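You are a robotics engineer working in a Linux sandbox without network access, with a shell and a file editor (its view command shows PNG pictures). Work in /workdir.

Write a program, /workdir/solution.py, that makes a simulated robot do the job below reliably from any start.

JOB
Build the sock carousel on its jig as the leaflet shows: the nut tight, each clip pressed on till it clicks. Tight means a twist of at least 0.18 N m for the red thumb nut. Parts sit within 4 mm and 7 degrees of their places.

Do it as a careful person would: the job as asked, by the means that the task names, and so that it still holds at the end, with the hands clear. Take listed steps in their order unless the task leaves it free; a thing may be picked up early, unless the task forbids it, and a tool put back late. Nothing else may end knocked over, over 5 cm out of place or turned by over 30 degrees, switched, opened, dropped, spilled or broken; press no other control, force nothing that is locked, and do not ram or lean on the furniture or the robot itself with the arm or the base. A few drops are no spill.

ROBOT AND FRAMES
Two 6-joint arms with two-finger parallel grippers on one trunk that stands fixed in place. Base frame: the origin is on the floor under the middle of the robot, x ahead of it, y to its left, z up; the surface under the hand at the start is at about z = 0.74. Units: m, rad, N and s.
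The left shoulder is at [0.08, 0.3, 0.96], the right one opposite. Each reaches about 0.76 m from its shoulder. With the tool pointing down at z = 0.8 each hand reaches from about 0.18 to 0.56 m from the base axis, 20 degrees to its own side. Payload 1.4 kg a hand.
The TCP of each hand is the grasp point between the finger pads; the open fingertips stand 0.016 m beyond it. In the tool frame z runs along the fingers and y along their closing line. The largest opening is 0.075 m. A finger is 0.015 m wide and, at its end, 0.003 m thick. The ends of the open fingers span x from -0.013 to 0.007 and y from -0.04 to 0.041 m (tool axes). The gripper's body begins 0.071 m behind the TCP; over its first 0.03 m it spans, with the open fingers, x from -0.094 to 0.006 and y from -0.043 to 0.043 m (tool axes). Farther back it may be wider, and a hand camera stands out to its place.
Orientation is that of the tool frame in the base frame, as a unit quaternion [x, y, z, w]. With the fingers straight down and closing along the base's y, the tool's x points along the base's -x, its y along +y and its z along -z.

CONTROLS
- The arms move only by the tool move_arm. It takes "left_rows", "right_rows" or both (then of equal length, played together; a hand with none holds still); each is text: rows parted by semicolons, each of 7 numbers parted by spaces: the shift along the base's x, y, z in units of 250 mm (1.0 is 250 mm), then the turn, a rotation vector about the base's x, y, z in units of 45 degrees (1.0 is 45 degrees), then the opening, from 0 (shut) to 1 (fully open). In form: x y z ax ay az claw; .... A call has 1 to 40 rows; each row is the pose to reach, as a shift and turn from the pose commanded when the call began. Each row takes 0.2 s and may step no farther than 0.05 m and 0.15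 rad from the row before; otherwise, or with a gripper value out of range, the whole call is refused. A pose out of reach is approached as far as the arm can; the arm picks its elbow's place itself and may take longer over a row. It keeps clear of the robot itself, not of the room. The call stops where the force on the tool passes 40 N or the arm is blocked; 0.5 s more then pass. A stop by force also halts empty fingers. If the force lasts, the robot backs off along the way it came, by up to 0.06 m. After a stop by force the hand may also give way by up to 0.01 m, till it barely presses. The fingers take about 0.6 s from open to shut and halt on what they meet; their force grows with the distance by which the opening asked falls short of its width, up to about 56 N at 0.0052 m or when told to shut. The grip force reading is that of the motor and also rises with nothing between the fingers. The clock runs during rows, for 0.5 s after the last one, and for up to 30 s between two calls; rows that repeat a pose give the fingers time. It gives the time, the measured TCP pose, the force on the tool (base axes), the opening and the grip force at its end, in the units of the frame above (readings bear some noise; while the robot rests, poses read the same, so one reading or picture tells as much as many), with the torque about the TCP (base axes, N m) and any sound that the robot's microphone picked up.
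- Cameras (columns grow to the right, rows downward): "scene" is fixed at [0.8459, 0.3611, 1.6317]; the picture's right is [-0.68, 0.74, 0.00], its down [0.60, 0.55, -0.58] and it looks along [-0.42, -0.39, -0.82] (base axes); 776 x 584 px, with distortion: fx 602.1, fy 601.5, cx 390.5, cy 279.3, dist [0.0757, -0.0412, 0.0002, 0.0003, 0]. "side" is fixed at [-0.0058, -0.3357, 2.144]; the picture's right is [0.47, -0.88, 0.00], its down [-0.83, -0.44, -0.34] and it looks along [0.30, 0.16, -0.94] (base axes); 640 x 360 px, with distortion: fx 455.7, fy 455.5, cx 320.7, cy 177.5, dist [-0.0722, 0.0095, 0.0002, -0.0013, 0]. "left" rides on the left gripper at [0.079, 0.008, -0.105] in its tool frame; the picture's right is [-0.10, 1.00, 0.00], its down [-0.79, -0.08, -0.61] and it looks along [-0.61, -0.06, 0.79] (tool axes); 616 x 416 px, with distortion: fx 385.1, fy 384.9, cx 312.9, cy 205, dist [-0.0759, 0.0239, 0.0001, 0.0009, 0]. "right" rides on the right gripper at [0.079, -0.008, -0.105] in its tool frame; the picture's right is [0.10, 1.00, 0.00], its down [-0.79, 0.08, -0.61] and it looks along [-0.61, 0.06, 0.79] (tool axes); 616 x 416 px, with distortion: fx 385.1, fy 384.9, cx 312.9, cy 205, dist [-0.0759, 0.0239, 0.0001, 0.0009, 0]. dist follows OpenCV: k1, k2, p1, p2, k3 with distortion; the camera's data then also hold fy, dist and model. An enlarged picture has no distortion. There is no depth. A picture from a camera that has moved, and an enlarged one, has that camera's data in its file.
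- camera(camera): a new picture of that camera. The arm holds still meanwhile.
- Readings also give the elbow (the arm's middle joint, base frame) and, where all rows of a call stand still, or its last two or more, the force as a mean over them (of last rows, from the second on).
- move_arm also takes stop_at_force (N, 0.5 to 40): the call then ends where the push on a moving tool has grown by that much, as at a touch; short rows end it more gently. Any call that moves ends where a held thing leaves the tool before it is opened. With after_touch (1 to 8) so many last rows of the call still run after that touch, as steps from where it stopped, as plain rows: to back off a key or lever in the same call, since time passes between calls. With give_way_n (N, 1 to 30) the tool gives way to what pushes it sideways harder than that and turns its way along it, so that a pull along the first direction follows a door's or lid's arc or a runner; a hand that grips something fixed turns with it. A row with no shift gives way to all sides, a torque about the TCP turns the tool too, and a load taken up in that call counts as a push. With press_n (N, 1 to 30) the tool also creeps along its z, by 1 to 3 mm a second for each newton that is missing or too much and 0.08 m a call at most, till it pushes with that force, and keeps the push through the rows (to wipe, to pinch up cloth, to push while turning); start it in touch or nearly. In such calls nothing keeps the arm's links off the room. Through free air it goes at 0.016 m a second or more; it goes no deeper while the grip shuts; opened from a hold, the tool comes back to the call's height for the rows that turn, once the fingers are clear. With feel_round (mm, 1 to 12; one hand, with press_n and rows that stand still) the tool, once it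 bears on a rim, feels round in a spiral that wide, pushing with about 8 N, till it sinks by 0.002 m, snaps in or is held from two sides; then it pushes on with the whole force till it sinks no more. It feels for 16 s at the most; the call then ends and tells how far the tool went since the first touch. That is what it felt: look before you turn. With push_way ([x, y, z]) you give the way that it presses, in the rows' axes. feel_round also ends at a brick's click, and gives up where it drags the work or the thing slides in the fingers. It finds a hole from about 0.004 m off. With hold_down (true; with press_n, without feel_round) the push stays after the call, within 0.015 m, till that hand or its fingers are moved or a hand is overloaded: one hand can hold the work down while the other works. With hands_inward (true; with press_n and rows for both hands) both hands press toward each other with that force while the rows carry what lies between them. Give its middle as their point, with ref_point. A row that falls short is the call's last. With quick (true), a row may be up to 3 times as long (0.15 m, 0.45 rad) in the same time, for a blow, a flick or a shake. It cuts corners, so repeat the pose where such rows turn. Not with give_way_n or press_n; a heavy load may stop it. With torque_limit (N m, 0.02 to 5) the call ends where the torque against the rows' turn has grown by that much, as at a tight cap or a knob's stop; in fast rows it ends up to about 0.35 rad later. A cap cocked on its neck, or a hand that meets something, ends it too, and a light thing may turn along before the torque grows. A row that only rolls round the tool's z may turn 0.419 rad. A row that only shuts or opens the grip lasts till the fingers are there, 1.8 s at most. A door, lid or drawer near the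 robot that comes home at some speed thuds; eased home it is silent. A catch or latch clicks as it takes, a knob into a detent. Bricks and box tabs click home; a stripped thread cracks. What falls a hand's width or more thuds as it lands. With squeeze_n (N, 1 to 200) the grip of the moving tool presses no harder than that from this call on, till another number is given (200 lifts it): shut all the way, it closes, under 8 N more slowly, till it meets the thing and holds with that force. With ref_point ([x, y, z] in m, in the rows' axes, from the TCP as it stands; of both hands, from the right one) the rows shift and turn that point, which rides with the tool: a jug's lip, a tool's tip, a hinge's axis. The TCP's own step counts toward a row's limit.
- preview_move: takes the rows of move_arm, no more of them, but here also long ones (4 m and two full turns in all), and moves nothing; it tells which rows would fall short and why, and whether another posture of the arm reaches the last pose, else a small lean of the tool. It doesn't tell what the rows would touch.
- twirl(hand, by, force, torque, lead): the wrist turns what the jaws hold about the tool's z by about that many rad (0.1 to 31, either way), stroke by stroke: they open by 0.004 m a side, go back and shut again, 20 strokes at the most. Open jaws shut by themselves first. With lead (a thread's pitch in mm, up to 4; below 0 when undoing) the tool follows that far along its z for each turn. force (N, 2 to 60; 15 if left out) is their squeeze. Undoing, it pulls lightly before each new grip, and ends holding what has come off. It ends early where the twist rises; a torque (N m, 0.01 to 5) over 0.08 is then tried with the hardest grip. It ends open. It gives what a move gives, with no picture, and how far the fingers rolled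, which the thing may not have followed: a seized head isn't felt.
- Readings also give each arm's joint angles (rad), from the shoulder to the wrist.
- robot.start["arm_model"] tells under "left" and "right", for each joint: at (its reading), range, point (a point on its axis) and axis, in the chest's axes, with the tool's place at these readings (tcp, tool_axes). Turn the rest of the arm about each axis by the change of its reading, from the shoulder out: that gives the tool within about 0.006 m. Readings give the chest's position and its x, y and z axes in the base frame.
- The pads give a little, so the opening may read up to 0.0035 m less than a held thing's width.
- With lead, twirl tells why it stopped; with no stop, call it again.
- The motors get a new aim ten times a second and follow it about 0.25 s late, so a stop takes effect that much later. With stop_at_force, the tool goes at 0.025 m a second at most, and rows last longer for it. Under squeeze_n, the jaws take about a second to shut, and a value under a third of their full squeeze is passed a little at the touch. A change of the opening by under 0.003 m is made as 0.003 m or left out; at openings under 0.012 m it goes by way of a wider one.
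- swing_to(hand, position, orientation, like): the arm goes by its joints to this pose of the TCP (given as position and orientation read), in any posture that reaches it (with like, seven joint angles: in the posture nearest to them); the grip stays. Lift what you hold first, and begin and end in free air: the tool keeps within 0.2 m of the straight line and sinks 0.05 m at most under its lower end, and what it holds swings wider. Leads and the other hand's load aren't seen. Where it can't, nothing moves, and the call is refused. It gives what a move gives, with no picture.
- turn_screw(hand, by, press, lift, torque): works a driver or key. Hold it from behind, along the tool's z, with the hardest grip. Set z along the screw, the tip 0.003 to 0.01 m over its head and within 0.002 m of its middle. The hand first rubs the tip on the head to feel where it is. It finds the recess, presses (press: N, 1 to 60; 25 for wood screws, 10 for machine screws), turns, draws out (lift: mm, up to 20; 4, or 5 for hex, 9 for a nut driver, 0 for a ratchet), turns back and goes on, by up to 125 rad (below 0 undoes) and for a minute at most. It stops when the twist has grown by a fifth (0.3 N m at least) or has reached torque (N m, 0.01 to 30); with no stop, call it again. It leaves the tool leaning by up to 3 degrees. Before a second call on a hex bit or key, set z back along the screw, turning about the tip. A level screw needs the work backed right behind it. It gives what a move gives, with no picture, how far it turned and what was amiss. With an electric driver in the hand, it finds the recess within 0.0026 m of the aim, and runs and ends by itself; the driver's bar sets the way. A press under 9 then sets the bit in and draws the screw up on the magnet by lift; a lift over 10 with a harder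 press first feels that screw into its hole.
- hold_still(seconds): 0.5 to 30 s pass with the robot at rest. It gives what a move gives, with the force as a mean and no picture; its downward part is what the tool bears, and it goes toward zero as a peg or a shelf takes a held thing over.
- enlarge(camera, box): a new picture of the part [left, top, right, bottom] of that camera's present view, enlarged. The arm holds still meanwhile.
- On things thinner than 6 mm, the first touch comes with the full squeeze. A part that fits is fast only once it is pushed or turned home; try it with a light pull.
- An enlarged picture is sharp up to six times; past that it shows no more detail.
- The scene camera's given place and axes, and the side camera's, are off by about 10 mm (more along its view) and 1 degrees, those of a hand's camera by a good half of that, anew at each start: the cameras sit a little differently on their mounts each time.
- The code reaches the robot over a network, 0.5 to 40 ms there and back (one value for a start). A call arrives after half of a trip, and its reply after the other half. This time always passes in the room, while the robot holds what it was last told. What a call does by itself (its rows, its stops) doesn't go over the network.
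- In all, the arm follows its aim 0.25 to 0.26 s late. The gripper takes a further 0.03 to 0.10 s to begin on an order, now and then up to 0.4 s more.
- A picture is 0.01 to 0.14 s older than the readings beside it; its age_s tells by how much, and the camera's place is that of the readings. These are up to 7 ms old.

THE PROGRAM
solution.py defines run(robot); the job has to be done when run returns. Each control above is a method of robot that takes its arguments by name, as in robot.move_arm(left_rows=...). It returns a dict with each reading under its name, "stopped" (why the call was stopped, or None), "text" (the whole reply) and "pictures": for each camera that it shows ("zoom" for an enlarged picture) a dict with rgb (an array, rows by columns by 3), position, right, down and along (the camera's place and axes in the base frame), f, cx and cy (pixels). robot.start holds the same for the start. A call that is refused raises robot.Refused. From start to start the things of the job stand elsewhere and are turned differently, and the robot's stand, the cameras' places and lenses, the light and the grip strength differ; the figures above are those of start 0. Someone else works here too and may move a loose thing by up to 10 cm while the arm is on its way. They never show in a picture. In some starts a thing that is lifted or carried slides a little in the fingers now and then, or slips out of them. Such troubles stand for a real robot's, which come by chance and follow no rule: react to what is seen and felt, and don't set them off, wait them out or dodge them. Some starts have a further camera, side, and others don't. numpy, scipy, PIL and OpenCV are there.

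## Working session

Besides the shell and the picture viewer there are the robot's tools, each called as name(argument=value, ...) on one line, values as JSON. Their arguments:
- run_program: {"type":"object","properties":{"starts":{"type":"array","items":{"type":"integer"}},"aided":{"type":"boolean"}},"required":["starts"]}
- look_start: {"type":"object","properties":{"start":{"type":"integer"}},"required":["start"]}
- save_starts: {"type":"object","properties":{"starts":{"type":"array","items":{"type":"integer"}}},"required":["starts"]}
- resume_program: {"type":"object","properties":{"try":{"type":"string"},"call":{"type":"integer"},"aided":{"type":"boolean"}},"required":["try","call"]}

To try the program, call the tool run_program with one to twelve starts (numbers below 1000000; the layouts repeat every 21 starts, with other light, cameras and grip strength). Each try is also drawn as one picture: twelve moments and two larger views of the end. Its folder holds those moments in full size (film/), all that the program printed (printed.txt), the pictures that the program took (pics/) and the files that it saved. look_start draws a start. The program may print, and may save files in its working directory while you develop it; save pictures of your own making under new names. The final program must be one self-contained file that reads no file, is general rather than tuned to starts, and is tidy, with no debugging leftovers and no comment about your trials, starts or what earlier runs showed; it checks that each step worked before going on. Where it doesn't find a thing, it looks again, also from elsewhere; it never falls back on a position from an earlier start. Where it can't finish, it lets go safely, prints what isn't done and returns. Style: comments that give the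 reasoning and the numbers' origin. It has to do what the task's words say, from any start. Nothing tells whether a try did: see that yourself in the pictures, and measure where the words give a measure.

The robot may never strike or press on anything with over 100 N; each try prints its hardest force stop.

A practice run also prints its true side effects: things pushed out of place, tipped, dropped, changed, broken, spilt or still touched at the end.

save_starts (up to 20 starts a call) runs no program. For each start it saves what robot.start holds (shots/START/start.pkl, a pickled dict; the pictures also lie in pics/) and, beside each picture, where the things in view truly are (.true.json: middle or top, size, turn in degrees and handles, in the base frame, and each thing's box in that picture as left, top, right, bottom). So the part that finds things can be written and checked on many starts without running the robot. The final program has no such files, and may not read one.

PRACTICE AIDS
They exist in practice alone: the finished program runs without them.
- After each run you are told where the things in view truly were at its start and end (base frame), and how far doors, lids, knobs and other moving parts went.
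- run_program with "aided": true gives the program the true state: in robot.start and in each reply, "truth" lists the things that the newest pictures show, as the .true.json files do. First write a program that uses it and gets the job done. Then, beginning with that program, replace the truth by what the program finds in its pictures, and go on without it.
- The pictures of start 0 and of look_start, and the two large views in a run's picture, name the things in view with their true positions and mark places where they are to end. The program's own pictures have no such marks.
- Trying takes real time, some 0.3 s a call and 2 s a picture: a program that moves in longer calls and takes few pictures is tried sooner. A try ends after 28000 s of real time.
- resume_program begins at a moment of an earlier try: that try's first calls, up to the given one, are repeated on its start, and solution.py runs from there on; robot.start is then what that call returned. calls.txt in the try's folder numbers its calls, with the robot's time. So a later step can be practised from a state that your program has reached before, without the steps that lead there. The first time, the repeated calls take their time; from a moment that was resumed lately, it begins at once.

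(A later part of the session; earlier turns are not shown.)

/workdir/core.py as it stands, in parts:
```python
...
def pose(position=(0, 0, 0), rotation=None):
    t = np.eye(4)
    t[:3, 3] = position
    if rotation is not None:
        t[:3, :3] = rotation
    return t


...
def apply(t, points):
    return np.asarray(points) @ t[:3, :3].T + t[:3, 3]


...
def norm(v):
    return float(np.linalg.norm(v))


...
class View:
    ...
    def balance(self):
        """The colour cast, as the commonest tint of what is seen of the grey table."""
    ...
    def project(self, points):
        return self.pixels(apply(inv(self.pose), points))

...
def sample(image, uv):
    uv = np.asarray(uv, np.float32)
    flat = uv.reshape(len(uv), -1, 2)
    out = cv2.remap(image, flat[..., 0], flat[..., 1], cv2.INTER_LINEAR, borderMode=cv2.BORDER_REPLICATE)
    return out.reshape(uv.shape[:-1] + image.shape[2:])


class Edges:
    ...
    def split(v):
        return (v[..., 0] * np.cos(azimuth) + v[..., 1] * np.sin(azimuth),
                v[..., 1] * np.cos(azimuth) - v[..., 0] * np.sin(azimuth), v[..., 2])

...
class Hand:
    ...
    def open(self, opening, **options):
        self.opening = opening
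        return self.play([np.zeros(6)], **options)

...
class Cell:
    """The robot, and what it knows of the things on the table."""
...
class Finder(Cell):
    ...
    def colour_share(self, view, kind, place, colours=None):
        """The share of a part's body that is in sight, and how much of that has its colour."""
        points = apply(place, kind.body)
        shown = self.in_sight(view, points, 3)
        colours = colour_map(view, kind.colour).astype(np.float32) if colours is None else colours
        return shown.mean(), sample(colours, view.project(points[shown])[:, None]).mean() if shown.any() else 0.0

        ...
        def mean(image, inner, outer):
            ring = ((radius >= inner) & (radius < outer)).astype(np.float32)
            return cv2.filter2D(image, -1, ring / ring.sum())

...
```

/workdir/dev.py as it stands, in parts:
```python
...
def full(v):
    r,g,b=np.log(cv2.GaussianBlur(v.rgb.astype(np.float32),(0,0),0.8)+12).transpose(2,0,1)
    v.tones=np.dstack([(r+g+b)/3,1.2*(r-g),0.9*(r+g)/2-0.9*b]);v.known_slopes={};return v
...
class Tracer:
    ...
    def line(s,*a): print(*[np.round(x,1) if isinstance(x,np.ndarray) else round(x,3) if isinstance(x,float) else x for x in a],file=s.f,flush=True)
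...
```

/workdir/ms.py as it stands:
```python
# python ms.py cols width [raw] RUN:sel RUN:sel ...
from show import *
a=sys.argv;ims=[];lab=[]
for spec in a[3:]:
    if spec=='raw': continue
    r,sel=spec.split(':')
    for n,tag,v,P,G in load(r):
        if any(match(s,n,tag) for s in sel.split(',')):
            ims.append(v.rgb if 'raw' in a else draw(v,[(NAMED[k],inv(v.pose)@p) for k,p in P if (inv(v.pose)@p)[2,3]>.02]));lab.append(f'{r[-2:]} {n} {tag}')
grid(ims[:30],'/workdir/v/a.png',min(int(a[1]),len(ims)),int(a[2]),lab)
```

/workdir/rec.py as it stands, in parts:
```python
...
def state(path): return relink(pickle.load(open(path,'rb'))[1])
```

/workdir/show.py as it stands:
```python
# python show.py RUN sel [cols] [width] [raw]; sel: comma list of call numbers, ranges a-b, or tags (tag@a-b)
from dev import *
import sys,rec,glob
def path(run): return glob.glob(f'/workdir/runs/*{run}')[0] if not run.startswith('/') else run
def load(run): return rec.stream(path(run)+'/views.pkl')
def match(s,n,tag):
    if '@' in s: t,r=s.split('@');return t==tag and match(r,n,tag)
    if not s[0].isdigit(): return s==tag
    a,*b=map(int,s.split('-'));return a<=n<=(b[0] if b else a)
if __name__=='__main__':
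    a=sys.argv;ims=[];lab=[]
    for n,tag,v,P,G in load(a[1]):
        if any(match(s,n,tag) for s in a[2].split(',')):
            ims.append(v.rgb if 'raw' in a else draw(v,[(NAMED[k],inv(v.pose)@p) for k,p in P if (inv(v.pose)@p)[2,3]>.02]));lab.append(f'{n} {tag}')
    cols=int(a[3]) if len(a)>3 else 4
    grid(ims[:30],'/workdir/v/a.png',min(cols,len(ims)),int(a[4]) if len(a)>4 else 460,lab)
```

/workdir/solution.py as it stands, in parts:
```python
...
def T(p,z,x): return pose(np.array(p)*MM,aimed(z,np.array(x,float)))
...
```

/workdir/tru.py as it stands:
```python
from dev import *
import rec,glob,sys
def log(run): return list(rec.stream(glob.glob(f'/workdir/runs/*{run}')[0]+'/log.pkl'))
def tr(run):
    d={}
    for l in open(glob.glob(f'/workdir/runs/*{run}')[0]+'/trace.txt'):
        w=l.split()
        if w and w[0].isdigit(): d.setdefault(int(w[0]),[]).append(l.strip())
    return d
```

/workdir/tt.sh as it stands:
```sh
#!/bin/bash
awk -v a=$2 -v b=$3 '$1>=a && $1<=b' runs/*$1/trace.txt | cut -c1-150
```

View /workdir/v/a.png

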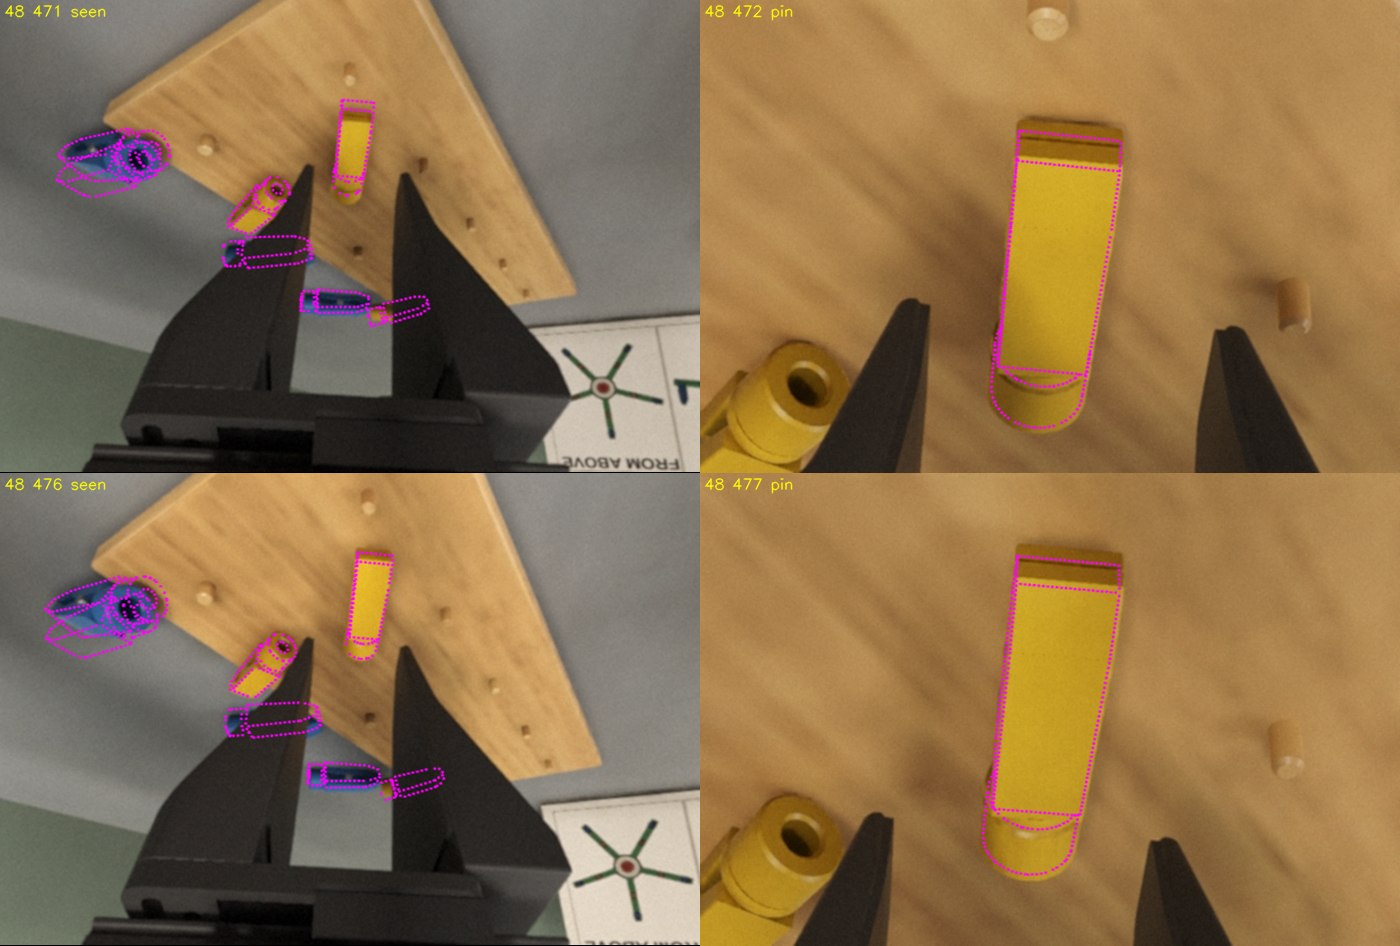

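```bash
cd /workdir && grep -l thud runs/033_*/trace.txt; ./tt.sh 033_start63 845 1060 | grep -v " seen " | cut -c1-135 | awk '!/ tap /||NR%3==0' | head -100
```

```text
runs/033_start51/trace.txt
runs/033_start63/trace.txt
848 held 0.49 0.49 [-0.3 -0.1  0.6  0.4 -0.9 -0.1] 14.0 0.036
851 set [ 1.  -1.5  2.5 -0.  -0.4 -0. ] 6.013 [-0.4  0.3  0.1]
854 plan blue clip True 0.031 right [-18.   0.   0.] [-0.   2.6 37.7] 0.031 [ 544.  -179.9  848. ] [ 492.9 -216.9  831.2]
857 pin [49. 28.] 1.0 0.804 [ 545.8 -181.6  848.5] 57.294
860 take [-1.4  0.5 -0.1  0.5  5.9  5.4] 0.014 56.3 [-0.1 -0.2  1.3]
865 held 0.39 0.39 [ 0.2 -0.3 -0.   0.3 -1.  -0.8] 13.8 0.08
865 target 0.44 349 [ 0.7 -0.6  0.   0.3 -0.3 -0.2] [-0.9  1.8 -4.5]
867 tap [0.2 0. ] [-0.4  1.5] 0.024 3.6
870 tap [ 0.5 -0.2] [ 1.6 -0.5] -0.114 1.6
875 held 0.36 0.36 [ 0.   0.  -0.4 -0.2 -0.5 -0.5] 13.8 0.08
875 target 0.42 332 [0.1 1.1 0.2 0.  0.  0.7] [-0.5  1.5 -4.7]
878 more [ 1.  -0.9] -0.463 3.0
881 tap [0.5 0.2] [1.2 2.1] 0.006 3.4
886 held 0.39 0.39 [ 0.2 -0.  -0.4  0.1 -0.3 -0.2] 13.8 0.08
886 target 0.44 328 [0.3 0.7 0.2 0.  0.  0. ] [-0.5  1.5 -4. ]
889 tap [0. 0.] [ 0.7 -1.6] -0.359 0.2
890 more [ 1.  -1.2] -0.349 2.9
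892 tap [0.2 0.2] [-0.5  1.5] -0.09 3.0
897 held 0.34 0.34 [ 0.1  0.1 -0.4 -0.3 -0.3 -0.1] 13.8 0.08
897 target 0.4 344 [ 0.3  0.6  0.2 -0.   0.1  0.4] [-0.5  1.5 -4. ]
900 tap [-0.8  0. ] [-0.4 -1. ] 0.337 3.3
903 tap [-0.8  0. ] [0.4 0. ] 0.111 2.2
907 held 0.38 0.38 [ 0.2 -0.1 -0.4  0.2 -0.1 -0. ] 13.8 0.08
907 target 0.44 333 [-0.1  0.7  0.  -0.  -0.1  0.4] [-0.5  1.6 -3.6]
908 tap [2.  0.5] [ 2.8 -0. ] 0.871 4.4
911 tap [-1.  0.] [-0.1 -0.9] 0.781 2.3
914 more [0.6 0.2] -0.311 3.1
915 TROUBLE the blue clip doesn't go on
915 step fit 3 x blue clip sim 1274 wall 2124 cpu 107
917 held 0.42 0.42 [ 0.1  0.1 -0.4 -0.5 -0.4 -0.6] 13.8 0.08
920 set [ 1.8  2.6  2.5  0.5 -0.3  0.1] 6.045 [0.1 0.2 1.2]
924 plan blue clip True 0.009 right [6. 0. 0.] [ 1.5  0.  37.9] 0.031 [340.  80. 768.] [ 495.8 -216.6  831.2]
929 pin [64. 15.] 1.0 1.0 [343.2  82.5 767.8] 57.295
933 take [-0.5 -0.6  0.2  0.7 -0.8  2.4] 0.014 56.4 [0.  0.4 0.5]
938 held 0.46 0.46 [-1.7 -0.2 -0.4 -0.2 -2.7  0. ] 14.0 0.064
938 target 0.46 66 [ 0.9  1.3  0.2 -0.  -0.   0.1] [-0.5  1.5 -3.3]
940 more [ 1.5 -3.1] -0.698 2.7
941 tap [0.  0.2] [-0.4  0.8] -2.277 -0.6
942 more [-0.3  1.2] -6.386 -0.4
943 target 0.61 89 [ 0.9  1.4  0.  -0.1 -0.1  0. ] [-0.6  1.5 -3.2]
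943 over True [-0.2  1.3  3.3  0.3 -0.4 -0.3]
944 push [ 0.5  0.1 -1.5  0.3 -0.5 -0.4] [0.2 0.5 2.5] 14.0 
945 push [ 0.6 -0.9 -2.  -0.6 -0.8 -0.2] [1.4 1.2 6.6] 14.0 
946 push [ 0.2 -1.4 -2.4 -0.8 -0.9 -0. ] [1.8 2.2 6.8] 14.0 
947 push [ 0.4 -1.3 -2.8 -0.8 -0.9 -0. ] [-0.3  0.7  9.4] 14.0 
948 push [ 0.7 -1.  -3.2 -0.7 -0.9  0.1] [-1.6  2.1 11.3] 14.0 
949 push [ 0.9 -0.6 -3.3 -0.7 -0.7  0.3] [ 1.4  2.  13. ] 14.0 
950 push [ 0.9 -0.7 -4.  -0.7 -0.7  0.2] [-3.5  0.2 12.5] 14.0 
951   ! None snap
951 push [ 0.4 -0.1 -4.9 -0.4 -0.6  0.2] [-2.3  0.8 16.8] 14.0 snap
956 step fit 2 x blue clip sim 1316 wall 2203 cpu 108
961 pin [76. 16. 35. 13.] 1.0 1.0 [ 605.2 -125.8  750.5] -0.594
961 shove right True 0.583 [ 602.3 -152.9  775.5] [ -7.4 -42.2   0. ] [ 0.1  0.7 -0.7]
968 shoved [-1.1  0.9 -9.8] [-1.4  0.3 -0.6]
974 pin [61. 25. 36. 12.] 1.0 0.943 [ 605.4 -122.8  747. ] -3.406
974 shove right True 0.546 [ 601.6 -147.7  769.6] [ -5.4 -30.8   0. ] [ 0.2  0.8 -0.5]
981 shoved [-0.8  2.3 -8. ] [-0.1 -0.1  0.5]
988 pin [62. 32. 30. 10.] 1.0 1.0 [ 608.3 -126.   745.7] -1.583
993 pin [65. 19. 29.  7.] 0.883 0.945 [ 605.6 -121.9  746. ] -3.51
993 shove right True 0.61 [ 602.  -147.6  769. ] [ -5.4 -30.7   0. ] [ 0.2  0.8 -0.5]
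1000 shoved [ 0.1  1.3 -8.6] [-7.5  1.5  2.1]
1004 pin [52. 16. 48. 27.] 0.983 0.976 [ 605.8 -125.1  746.5] -3.199
1007 pin [59. 15. 47. 19.] 0.95 0.876 [ 605.7 -126.2  746.9] -2.693
1007 shove right True 0.754 [ 600.3 -159.2  770.8] [ -6.3 -36.    0. ] [ 0.2  0.7 -0.6]
1014 shoved [ -2.2   1.2 -13.7] [-3.9  1.7  0.5]
1018 pin [62. 21. 38.  8.] 1.0 0.962 [ 606.4 -124.9  745.1] -3.287
1022 pin [57. 38. 28. 15.] 1.0 0.753 [ 606.1 -118.6  749.5] -3.127
1025 pin [63. 33. 38.  9.] 0.967 0.948 [ 607.2 -124.2  749.1] -3.116
1025 shove right True 0.274 [ 603.7 -147.3  773.6] [ -8.6 -48.9   0. ] [ 0.2  0.7 -0.7]
1034 shoved [-0.8  2.  -7.6] [ 7.8 -0.4 -2.5]
1038 pin [25.  4. 26. 12.] 0.7 0.865 [ 604.7 -132.1  745.5] -2.948
1038 plan blue clip False 0.013 right [-12.   0.   0.] [-11.1  -0.   38.1] 0.031 [406.4 -11.2 828.4] [312.   80.  748.8]
1040   ! None thud
1041 plan blue clip False 0.013 left [-12.   0.   0.] [-11.1  -0.   38.1] 0.031 [362.8 116.7 747.1] [352.  440.  748.8]
1042   ! None thud
1045 plan blue clip False 1.396 right [-12.   0.   0.] [-11.3   0.   41.3] 0.031 [303.3  66.2 747.1] [ 413.6 -198.1  820. ]
1050 pin [64. 17. 27.  8.] 1.0 0.74 [304.   67.1 749. ] -1.467
1054 take [ 0.6  0.3  1.4  4.1  4.3 -1.9] 0.014 55.9 [-0.3 -0.6  0.6]
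1058 held 0.44 0.44 [-0.6 -0.5 -0.1 -0.4  0.7  0.2] 13.8 0.051
```

```bash
cd /workdir && python ms.py 4 420 033_start63:target@865-907,pin@961,pin@974,seen@1030-1045,pin@1038; ./tt.sh 033_start63 1034 1046; grep -n -B6 -A3 thud runs/033_start51/trace.txt | cut -c1-150; python - <<'E'
from tru import *
L=log('033_start63');last=None
for n,name,kw,o in L:
    if 950<=n<=1046 and 'truth' in o:
        s=[(np.round(np.array(x['centre'])*1000).tolist(),x['yaw'],x['tilt']) for x in o['truth'] if 'blue' in x['name']]
        if s!=last: print(n,s);last=s
    if 1026<=n<=1042 and name=='move_arm': print(n,np.round(o['right_position'],4),o['right_wrist_force'],o['right_grip_width'],list(kw),o.get('heard'))
E
```

```text
1034 shoved [-0.8  2.  -7.6] [ 7.8 -0.4 -2.5]
1037 seen [0, 0, 0, 0, 2]
1038 pin [25.  4. 26. 12.] 0.7 0.865 [ 604.7 -132.1  745.5] -2.948
1038 plan blue clip False 0.013 right [-12.   0.   0.] [-11.1  -0.   38.1] 0.031 [406.4 -11.2 828.4] [312.   80.  748.8]
1040   ! None thud
1041 seen [0, 0, 0, 0, 2]
1041 plan blue clip False 0.013 left [-12.   0.   0.] [-11.1  -0.   38.1] 0.031 [362.8 116.7 747.1] [352.  440.  748.8]
1042   ! None thud
1045 seen [0, 0, 0, 0, 2]
1045 plan blue clip False 1.396 right [-12.   0.   0.] [-11.3   0.   41.3] 0.031 [303.3  66.2 747.1] [ 413.6 -198.1  820. ]
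481-903 plan blue clip False 1.187 left [-12.   0.   0.] [-11.    0.   34.6] 0.031 [ 244.5 -193.6  749.5] [400.9 111.  820. ]
482-906 seen [0, 0, 0, 0, 2]
483-907 pin [44. 16. 19. 18.] 1.0 0.999 [ 250.6 -201.5  749. ] -2.257
484-910 take [-0.  -0.3  1.4 -1.   0.2  1. ] 0.014 58.6 [-1.3  1.9  0.2]
485-914 held 0.43 0.43 [ 0.4  0.5  0.5 -0.  -0.1 -0.2] 14.0 0.024
486-916 set [-1.2 -0.6 -0.3 -0.3  0.7  0.1] 3.225 [-3.9 -2.9  3.2]
487:917   ! None thud
488-918 plan blue clip True 0.138 right [-24.   0.   0.] [ 3.6  0.  37.3] 0.031 [400.9 111.  848. ] [ 450.4 -118.3  831.2]
489-921 seen [0, 0, 0, 0, 1]
490-921 plan blue clip False 0.198 right [36.  0.  0.] [-10.3   0.   46.1] 0.031 [ 561.6 -391.2  748.2] [305.7  20.  820. ]
950 [([494.0, -215.0, 860.0], -76.0, 4), ([369.0, -22.0, 860.0], -39.0, 0), ([411.0, -1.0, 848.0], -168.0, 0), ([362.0, -165.0, 860.0], 31.0, 0)]
951 [([494.0, -215.0, 860.0], -76.0, 3), ([369.0, -22.0, 860.0], -39.0, 0), ([411.0, -1.0, 848.0], -168.0, 0), ([362.0, -165.0, 860.0], 31.0, 0)]
953 [([493.0, -215.0, 860.0], -76.0, 3), ([368.0, -22.0, 860.0], -39.0, 0), ([411.0, -1.0, 848.0], -168.0, 0), ([361.0, -164.0, 860.0], 31.0, 0)]
954 [([494.0, -216.0, 860.0], -76.0, 0), ([368.0, -22.0, 860.0], -39.0, 0), ([411.0, -1.0, 848.0], -168.0, 0), ([361.0, -164.0, 860.0], 31.0, 0)]
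1026 [ 0.254 -0.432  1.054] [0.7, -0.6, 0.1] 0.0 ['left_rows'] None
1027 [ 0.254 -0.432  1.054] [0.2, -0.7, 0.3] 0.0 ['left_rows'] None
1028 [ 0.601 -0.172  0.8  ] [-6.4, 1.4, 1.5] 0.0 ['right_rows'] None
1029 [ 0.602 -0.153  0.781] [6.9, -1.3, -1.8] 0.0 ['right_rows'] None
1030 [ 0.603 -0.152  0.779] [-2.4, 0.6, 0.8] 0.0 ['right_rows'] None
1031 [ 0.605 -0.146  0.772] [-4.2, 0.6, 0.3] 0.0 ['right_rows'] None
1032 [ 0.604 -0.145  0.768] [-8.0, 0.6, 1.4] 0.0 ['right_rows'] None
1033 [ 0.605 -0.145  0.77 ] [1.9, 0.6, -0.2] 0.0 ['right_rows'] None
1034 [ 0.596 -0.195  0.764] [7.8, -0.4, -2.5] 0.0 ['right_rows', 'stop_at_force'] None
1035 [ 0.588 -0.224  0.788] [-2.8, 1.0, -1.2] 0.0 ['right_rows'] None
1036 [ 0.552 -0.24   0.906] [-7.2, -1.4, -2.8] 0.0 ['right_rows'] None
1039 [ 0.552 -0.24   0.909] [-0.8, -0.7, -0.9] 0.0311 ['right_rows'] None
1040 [([494.0, -216.0, 860.0], -76.0, 0), ([368.0, -22.0, 860.0], -39.0, 0), ([361.0, 61.0, 762.0], -133.0, 111), ([361.0, -164.0, 860.0], 31.0, 0)]
1040 [ 0.409 -0.013  0.878] [-0.1, -0.3, -0.7] 0.0311 ['right_rows'] thud
1041 [([494.0, -216.0, 860.0], -76.0, 0), ([368.0, -22.0, 860.0], -39.0, 0), ([358.0, 64.0, 760.0], -134.0, 88), ([361.0, -164.0, 860.0], 31.0, 0)]
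1042 [([494.0, -216.0, 860.0], -76.0, 0), ([368.0, -22.0, 860.0], -39.0, 0), ([301.0, 66.0, 748.0], 150.0, 93), ([361.0, -164.0, 860.0], 31.0, 0)]
1042 [ 0.41  -0.013  0.879] [0.2, 0.8, -0.1] 0.0311 ['left_rows'] thud
```

View /workdir/v/a.png

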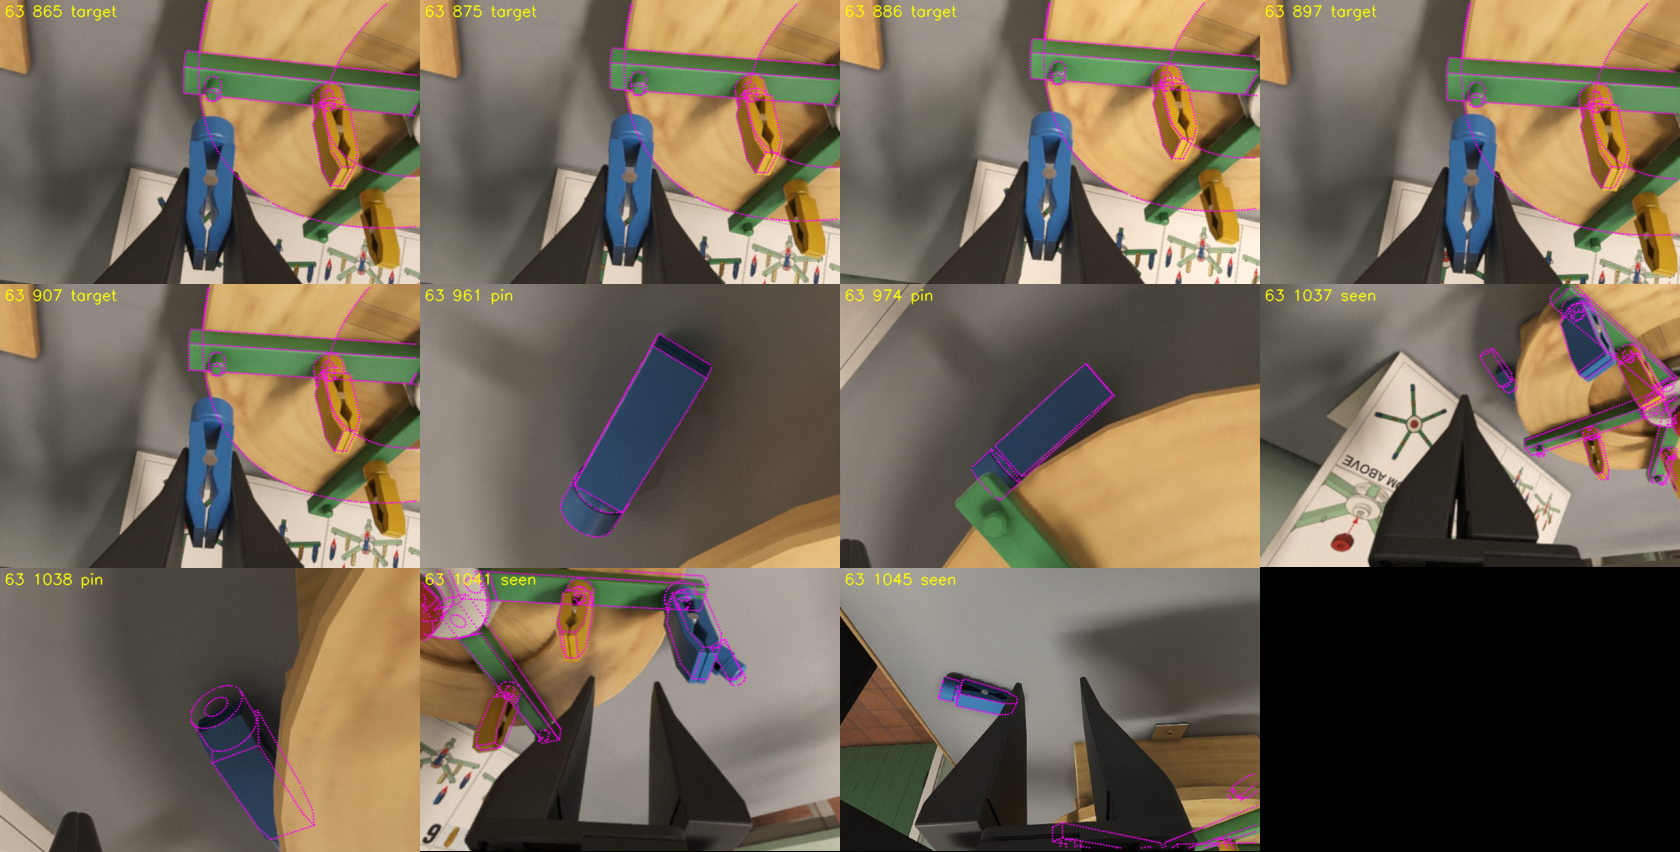

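```bash
cd /workdir && ./tt.sh 033_start63 700 856 | grep " plan \| pin \| set \|TROUBLE\|step\| seen" | cut -c1-135 | tail -32; echo; ./tt.sh 033_start63 1060 1300 | grep " plan \|shove\| set \|TROUBLE\|step" | cut -c1-135; cat cs.py | head -40
```

```text
718 plan blue clip False 0.026 right [12.  0.  0.] [-11.    0.   42.3] 0.031 [ 340.  -240.   747.3] [413.7  -0.3 820. ]
720 seen [0, 0, 0, 0, 5]
721 pin [68. 31. 42. 24.] 1.0 1.0 [ 341.2 -240.7  748.4] -2.557
730 set [ 0.   0.5  1.9  0.3 -0.3  0. ] 5.428 [-0.5 -1.4  0.5]
733 plan blue clip True 0.013 right [-12.   0.   0.] [ 0.  -1.6 37.9] 0.031 [413.7  -0.3 848. ] [ 495.5 -218.1  831.2]
735 seen [0, 0, 0, 0, 4]
735 plan blue clip False 1.029 right [-12.   0.   8.] [-9.9  0.  14.7] 0.024 [ 617.1 -250.5  746. ] [315.8  26.  748.8]
739 seen [0, 0, 0, 0, 4]
740 pin [56. 26. 34. 12.] 1.0 1.0 [ 614.  -250.7  748.9] -3.24
750 set [-0.4 -1.8  2.9 -0.1  0.2  0.2] 6.41 [-2.7 -2.3  3.3]
754 plan blue clip False 0.003 left [6. 0. 0.] [-10.7  -0.   41.3] 0.031 [340.   40.  747.3] [ 355.9 -118.6  820. ]
758 seen [0, 0, 0, 0, 4]
759 pin [75. 32. 45. 22.] 1.0 1.0 [341.9  38.4 748.9] -3.361
770 set [ 0.7 -0.3 -1.7 -0.5 -0.8 -0.1] 3.433 [-1.8  0.6  2.4]
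773 plan blue clip True 0.0 right [0. 0. 0.] [ 0.   0.5 38. ] 0.031 [ 355.9 -118.6  848. ] [ 363.  -167.1  831.2]
776 seen [0, 0, 0, 0, 4]
777 pin [47. 28.] 1.0 0.755 [ 358.9 -118.3  848.4] 57.295
795 step fit 4 x blue clip sim 1133 wall 1861 cpu 99
795 plan blue clip False 0.492 right [-24.   0.   0.] [-11.7   0.   43.3] 0.031 [ 457.4 -486.7  747.7] [ 413.6 -198.1  820. ]
797 seen [0, 0, 0, 0, 3]
798 pin [69. 15. 28.  7.] 1.0 1.0 [ 456.6 -486.6  748. ] -2.173
807 set [-0.3  0.2  0.4  0.4 -0.  -0.5] 3.94 [-2.3  0.7  1.2]
809 plan blue clip True 0.0 right [0. 0. 0.] [ 0.5 -0.  38. ] 0.031 [ 413.6 -198.1  848. ] [371.3 -20.1 831.2]
812 seen [0, 0, 0, 0, 3]
813 pin [72. 26.] 1.0 0.983 [ 416.7 -199.5  847.7] 57.295
836 step fit 3 x blue clip sim 1180 wall 1950 cpu 102
836 plan blue clip False 0.166 right [6. 0. 0.] [-10.7   0.   41.3] 0.031 [ 482.5 -515.2  746.2] [ 544.  -179.9  820. ]
839 seen [0, 0, 0, 0, 2]
840 pin [79. 27. 33. 23.] 1.0 1.0 [ 482.4 -513.9  749. ] -3.045
851 set [ 1.  -1.5  2.5 -0.  -0.4 -0. ] 6.013 [-0.4  0.3  0.1]
854 plan blue clip True 0.031 right [-18.   0.   0.] [-0.   2.6 37.7] 0.031 [ 544.  -179.9  848. ] [ 492.9 -216.9  831.2]
856 seen [0, 0, 0, 0, 2]

1061 set [ 1.   0.1  0.8  0.9 -0.1  0.5] 4.344 [-1.1  1.2  2.7]
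1064 plan blue clip True 0.374 right [-30.   0.   0.] [-4.6 -0.  36.9] 0.031 [ 413.6 -198.1  848. ] [510.7  16.8 831.2]
1111 step fit 1 x blue clip sim 1653 wall 2853 cpu 246
1119 shove right True 0.391 [ 601.2 -155.5  768.5] [ -8.5 -48.    0. ] [ 0.2  0.8 -0.6]
1126 shoved [ -0.8   4.6 -13.1] [ 8.3 -0.5 -0.6]
1133 shove right True 0.214 [ 602.5 -143.7  770.6] [ -7.4 -42.1   0. ] [ 0.2  0.9 -0.5]
1139 shoved [-1.8  3.7 -7.2] [-2.   1.3  0.2]
1145 shove right True 0.532 [ 601.2 -155.5  768.4] [ -7.2 -40.9   0. ] [ 0.2  0.7 -0.6]
1152 shoved [ -0.4   3.5 -10.3] [ 0.8  1.2 -0.2]
1159 shove right True 0.559 [ 599.9 -154.9  768.9] [ -4.9 -27.9   0. ] [ 0.2  0.8 -0.5]
1166 shoved [ 0.7 -0.  -6.5] [-0.1 -0.6  0.4]
1174 shove right True -0.01 [ 600.4 -153.8  767.4] [ -8.2 -46.3   0. ] [ 0.2  0.8 -0.6]
1180 shoved [ 1.9 -0.8 -9.2] [ 4.4 -0.4 -1. ]
1187 shove right True 0.227 [ 600.8 -154.4  770.2] [ -7.2 -40.6   0. ] [ 0.2  0.6 -0.7]
1193 shoved [-0.6  3.  -8.2] [-2.   0.4  0.4]
1200 shove right True 0.086 [ 601.7 -150.   770.3] [-14.8 -25.7   0. ] [ 0.2  0.8 -0.5]
1206 shoved [ -4.9   4.  -11. ] [ 4.9 -0.3 -2.1]
1214 shove right True 0.039 [ 600.7 -156.9  768.5] [ -7.7 -43.8   0. ] [ 0.2  0.8 -0.6]
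1221 shoved [ 0.9  0.1 -8.5] [ 0.6  0.  -0.2]
1228 shove right True -0.018 [ 601.6 -152.4  770.8] [ -7.8 -44.4   0. ] [ 0.2  0.8 -0.5]
1235 shoved [-0.6  1.1 -8.2] [-3.3  1.6  0.2]
1238 TROUBLE no blue clip could be fetched
1238 step fit 1 x blue clip sim 2057 wall 3491 cpu 471
1242 shove right True 0.085 [ 601.4 -152.4  772.6] [ -7.9 -44.6   0. ] [ 0.1  0.8 -0.6]
1249 shoved [-2.9 -0.2 -9.5] [ 5.  -0.1 -1.9]
1256 shove right True 0.507 [ 600.  -160.7  770.5] [ -6.1 -34.5   0. ] [ 0.1  0.6 -0.8]
1264 shoved [ 1.3  4.2 -5.3] [ 2.4 -0.6  0. ]
1269 plan blue clip False 4.007 right [30. 30. 24.] [-10.1  -0.   32.9] 0.038 [ 608.3 -143.5  746. ] [ 364.2 -546.   748.8]
1286 set [ 4.9  0.2  7.9  1.2 -2.1 -0.3] 11.392 [-0.6  1.3  5.7]
1290 plan blue clip False 0.51 right [18.  0.  0.] [-11.1  -0.   43.3] 0.031 [ 340.  -560.   747.3] [ 450.6 -210.2  820. ]
# one line per clip seating attempt
import sys,re,glob
for run in sys.argv[1:]:
    L=open(glob.glob(f'/workdir/runs/*{run}')[0]+'/trace.txt').read().split('\n')
    cur=None
    def out(res):
        global cur
        if cur: print(run[-2:],cur['n'],cur['k'],cur['h'],'lean',cur['lean'],'goal',cur['g'],'tgt',' '.join(cur['t']),'taps',cur['taps'],'push',cur['push'],cur['f'],res)
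        cur=None
    for l in L:
        w=l.split()
        if len(w)<2 or not w[0].isdigit(): continue
        if w[1]=='plan' and w[3]=='clip' and w[4]=='True':
            out('-');b=re.findall(r'\[(.*?)\]',l)
            cur=dict(n=w[0],k=w[2][0],h=w[6][0],lean=b[0].split()[0],g=','.join(str(round(float(x))) for x in b[3].split()[:2]),t=[],taps=0,push=0,f='')
        elif cur and w[1]=='target' and not cur['push']: cur['t'].append(w[2]+'/'+w[3])
        elif cur and w[1]=='tap': cur['taps']+=1
        elif cur and w[1]=='push': cur['push']+=1;cur['f']=re.findall(r'\[(.*?)\]',l)[1].split()[2]+'N z'+re.findall(r'\[(.*?)\]',l)[0].split()[2]
        elif cur and w[1]=='step': out('ok')
        elif cur and w[1]=='over': cur['t'].append('O'+w[2][0]+','.join(re.findall(r'\[(.*?)\]',l)[0].split()[:3]+re.findall(r'\[(.*?)\]',l)[0].split()[5:]))
        elif cur and w[1]=='TROUBLE': out('!! '+' '.join(w[2:]))
```

```bash
cd /workdir && python ms.py 3 560 033_start63:seen@735,seen@812,seen@856 033_start51:seen@921,held@914; cat > a6.py <<'E'
from show import *
Cell.trace=lambda *a:None
c=rec.state('runs/033_start63/state718.pkl')
for n,tag,v,P,G in load('033_start63'):
    if n==735 and tag=='seen':
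        full(v);p=pose((.411,-.001,.82),rot(Z*-168*DEG));print(c.colour_share(v,BLUE,p))
        uv=v.project(apply(p,BLUE.body));print(uv.mean(0),np.percentile(sample(v.tones,uv[:,None])[:,0],[10,50,90],axis=0).round(2),np.median(sample(v.rgb,uv[:,None])[:,0],axis=0),v.balance())
E
OMP_NUM_THREADS=1 python a6.py; ./tt.sh 033_start51 910 921;  python - <<'E'
from tru import *
L=log('033_start51');last=None
for n,name,kw,o in L:
    if 913<=n<=921 and 'truth' in o:
        s=[(np.round(np.array(x['centre'])*1000).tolist(),x['yaw'],x['tilt']) for x in o['truth'] if 'blue' in x['name']]
        if s!=last: print(n,s);last=s
    if 913<=n<=919 and name=='move_arm': print(n,np.round(o['left_position'],4),o['left_wrist_force'],o['left_grip_width'],o['left_joint angles'],kw['left_rows'].split(';')[-1] if 'left_rows' in kw else '',o.get('heard'))
E
```

```text
910 take [-0.  -0.3  1.4 -1.   0.2  1. ] 0.014 58.6 [-1.3  1.9  0.2]
914 held 0.43 0.43 [ 0.4  0.5  0.5 -0.  -0.1 -0.2] 14.0 0.024
916 set [-1.2 -0.6 -0.3 -0.3  0.7  0.1] 3.225 [-3.9 -2.9  3.2]
917   ! None thud
918 plan blue clip True 0.138 right [-24.   0.   0.] [ 3.6  0.  37.3] 0.031 [400.9 111.  848. ] [ 450.4 -118.3  831.2]
921 seen [0, 0, 0, 0, 1]
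921 plan blue clip False 0.198 right [36.  0.  0.] [-10.3   0.   46.1] 0.031 [ 561.6 -391.2  748.2] [305.7  20.  820. ]
913 [([311.0, -66.0, 860.0], 31.0, 0), ([318.0, 74.0, 860.0], -38.0, 0), ([460.0, 112.0, 860.0], -111.0, 0), ([401.0, 113.0, 873.0], 83.0, 17)]
913 [0.402 0.117 0.874] [-2.0, -1.2, 2.0] 0.014 [0.035, 0.956, 0.0, 1.702, 1.044, 0.209, 1.098]  0.123916 0.162420 -0.536208 -0.123083 0.259323 0.303383 0.000000 None
915 [([311.0, -66.0, 860.0], 31.0, 0), ([318.0, 74.0, 860.0], -38.0, 0), ([460.0, 112.0, 860.0], -111.0, 0), ([400.0, 114.0, 853.0], 83.0, 16)]
915 [0.401 0.118 0.854] [-1.3, -0.5, 0.3] 0.014 [0.033, 1.031, 0.0, 1.674, 1.047, 0.202, 1.063]  0.003709 0.006222 -0.075145 -0.011691 0.003790 0.000417 0.000000 None
916 [([311.0, -66.0, 860.0], 31.0, 0), ([318.0, 74.0, 860.0], -38.0, 0), ([460.0, 112.0, 860.0], -111.0, 0), ([401.0, 114.0, 849.0], 83.0, 16)]
916 [0.402 0.118 0.85 ] [-3.9, -2.9, 3.2] 0.014 [0.031, 1.049, 0.0, 1.663, 1.042, 0.199, 1.058]  0.000000 0.000000 -0.030466 0.000000 0.000000 0.000000 0.000000 None
917 [([311.0, -66.0, 860.0], 31.0, 0), ([318.0, 74.0, 860.0], -38.0, 0), ([460.0, 112.0, 860.0], -111.0, 0), ([420.0, 135.0, 749.0], -71.0, 90)]
917 [0.403 0.118 0.849] [-1.2, -0.7, 1.0] 0.031 [0.033, 1.056, 0.0, 1.656, 1.049, 0.197, 1.056] 0.000000 0.000000 0.000000 0.000000 0.000000 0.000000 0.414667 thud
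918 [([311.0, -66.0, 860.0], 31.0, 0), ([318.0, 74.0, 860.0], -38.0, 0), ([460.0, 112.0, 860.0], -111.0, 0), ([399.0, 135.0, 748.0], -176.0, 93)]
918 [0.407 0.158 0.854] [-2.6, -2.1, 1.0] 0.031 [-0.077, 1.154, 0.0, 1.496, 1.456, 0.276, 0.698]  0.015678 0.159183 0.027623 -0.004128 0.005855 -0.011446 0.414667 None
919 [0.254 0.432 1.05 ] [1.2, 1.2, 1.8] 0.031 [-0.602, -0.246, 0.0, 1.752, 1.295, 1.566, -0.002]  -0.616324 1.094606 0.790071 1.902738 -1.293607 -0.888509 0.414667 NoneTraceback (most recent call last):
  File "/workdir/a6.py", line 3, in <module>
    c=rec.state('runs/033_start63/state718.pkl')
  File "/workdir/rec.py", line 35, in state
    def state(path): return relink(pickle.load(open(path,'rb'))[1])
                                               ~~~~^^^^^^^^^^^
FileNotFoundError: [Errno 2] No such file or directory: 'runs/033_start63/state718.pkl'
```

View /workdir/v/a.png

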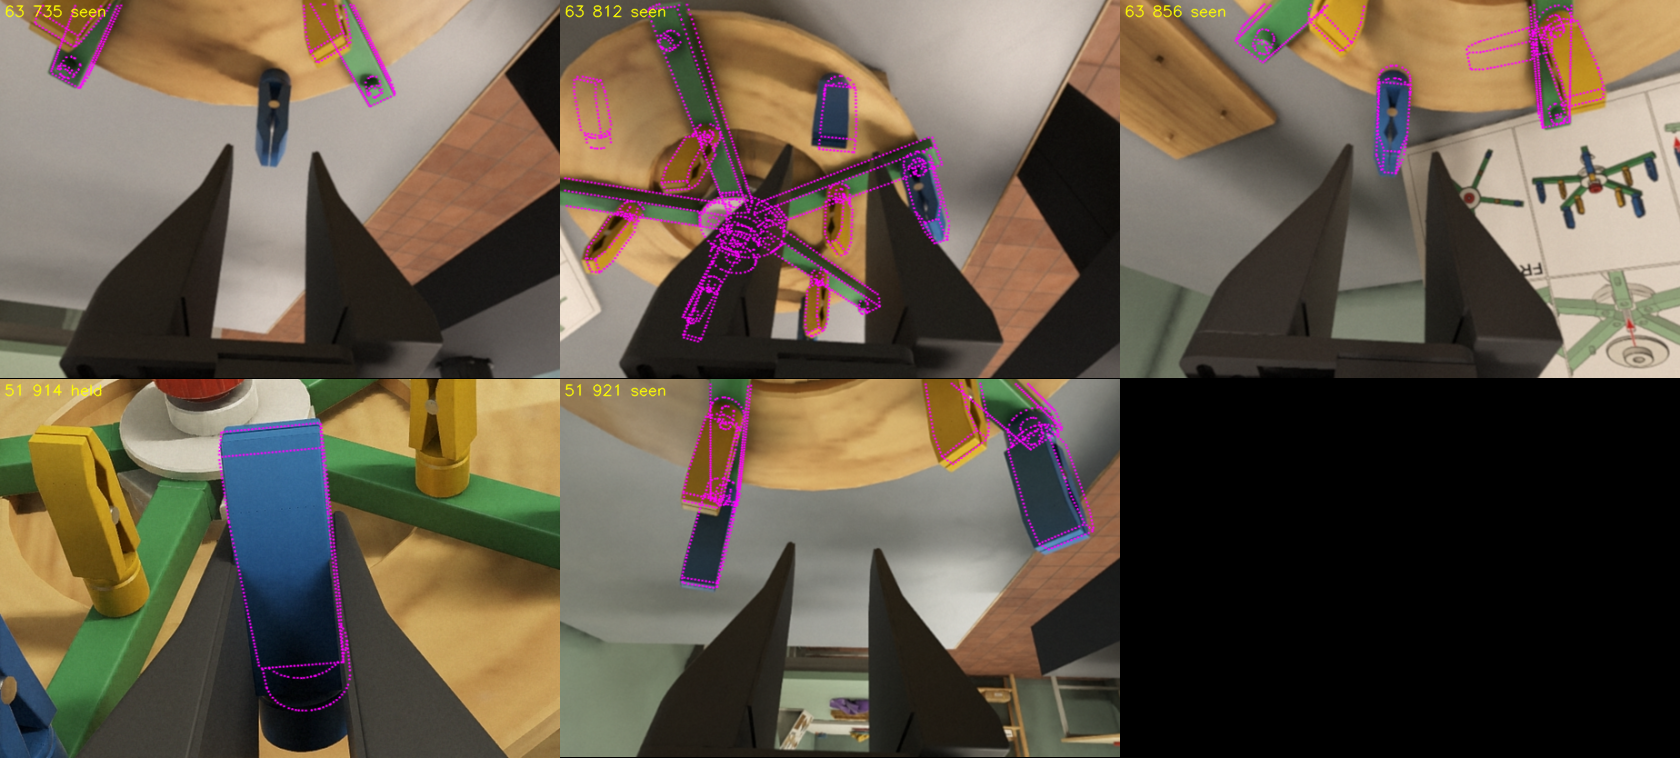

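```bash
cd /workdir && cat > a7.py <<'E'
from tru import *
import re
from show import load
rows=[]
for r in sorted(glob.glob('runs/033_*')+glob.glob('runs/029_*')+glob.glob('runs/027_*')):
    r=r[5:];L={n:o for n,_,_,o in log(r)};T=tr(r);out=[]
    for n,tag,v,P,G in load(r):
        if tag!='held' or 'clip' not in P[0][0] or 'truth' not in L[n]: continue
        k,p=P[0];kind=next(x for x in KINDS if x.name==k)
        if p[2,2]<.8: continue
        mid=apply(p,kind.middle);t=[x for x in L[n]['truth'] if kind.colour in x['name'] and norm(np.array(x['centre'])-mid)<.02]
        if not t: continue
        t=t[0];est=np.arccos(p[2,2])/DEG;line=[l for l in T[n] if ' held ' in l][0].split()
        side=abs(G[v.camera][0][2,2])<.8
        rows.append((r,n,k,side,t['tilt'],est,float(line[2]),float(line[3]),(np.array(t['centre'])-mid)/MM))
pickle.dump(rows,open('held.pkl','wb'))
for side in (True,False):
    a=np.array([(x[4],x[5]) for x in rows if x[3]==side]);print(side,len(a),np.percentile(a[:,0],[50,90,95,99]),np.percentile(a[:,1],[50,90,95,99]).round(1))
for x in rows:
    if x[4]>5 or x[5]>5: print(x[:5],round(x[5],1),x[6:8],x[8].round(1))
E
OMP_NUM_THREADS=1 python a7.py
```

```text
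True 327 [1. 2. 3. 7.] [ 1.2  2.7  3.5 18.6]
False 504 [1. 2. 2. 4.] [0.8 1.9 2.2 2.9]
('027_start23', 575, 'yellow clip', np.True_, 6) 1.9 (0.41, 0.41) [-0.4  1.2 -0.9]
('027_start25', 505, 'yellow clip', np.False_, 0) 5.8 (0.39, 0.43) [-1.6  0.9 -5.1]
('027_start25', 508, 'yellow clip', np.False_, 6) 0.4 (0.57, 0.57) [-0.8  0.6 -4.5]
('027_start25', 543, 'yellow clip', np.False_, 6) 1.0 (0.47, 0.47) [-1.7  0.6 -4.2]
('027_start32', 460, 'yellow clip', np.False_, 0) 5.5 (0.34, 0.37) [-0.6  1.4 -4.4]
('027_start32', 483, 'yellow clip', np.False_, 6) 0.4 (0.49, 0.49) [-0.5  0.2 -3.7]
('029_start34', 840, 'blue clip', np.True_, 9) 2.0 (0.57, 0.57) [ 0.7 -1.2  0.2]
('029_start37', 756, 'blue clip', np.True_, 1) 23.9 (0.38, 0.57) [-1.1  8.8 -1. ]
('029_start40', 417, 'yellow clip', np.True_, 2) 25.2 (0.34, 0.78) [-3.8 10.5 -0. ]
('029_start44', 503, 'yellow clip', np.True_, 7) 5.3 (0.32, 0.47) [-0.   3.   0.3]
('029_start45', 719, 'yellow clip', np.True_, 7) 3.8 (0.19, 0.34) [-0.9  1.7  0.4]
('033_start43', 877, 'blue clip', np.True_, 1) 24.4 (0.4, 0.54) [-0.9 -6.5  2.6]
('033_start43', 879, 'blue clip', np.True_, 23) 23.2 (0.41, 0.57) [  2.  -15.9   6.7]
('033_start51', 606, 'yellow clip', np.True_, 6) 5.6 (0.48, 0.53) [-2.   1.9  1.6]
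('033_start51', 914, 'blue clip', np.True_, 17) 0.5 (0.43, 0.43) [0.5 4.4 0.3]
```

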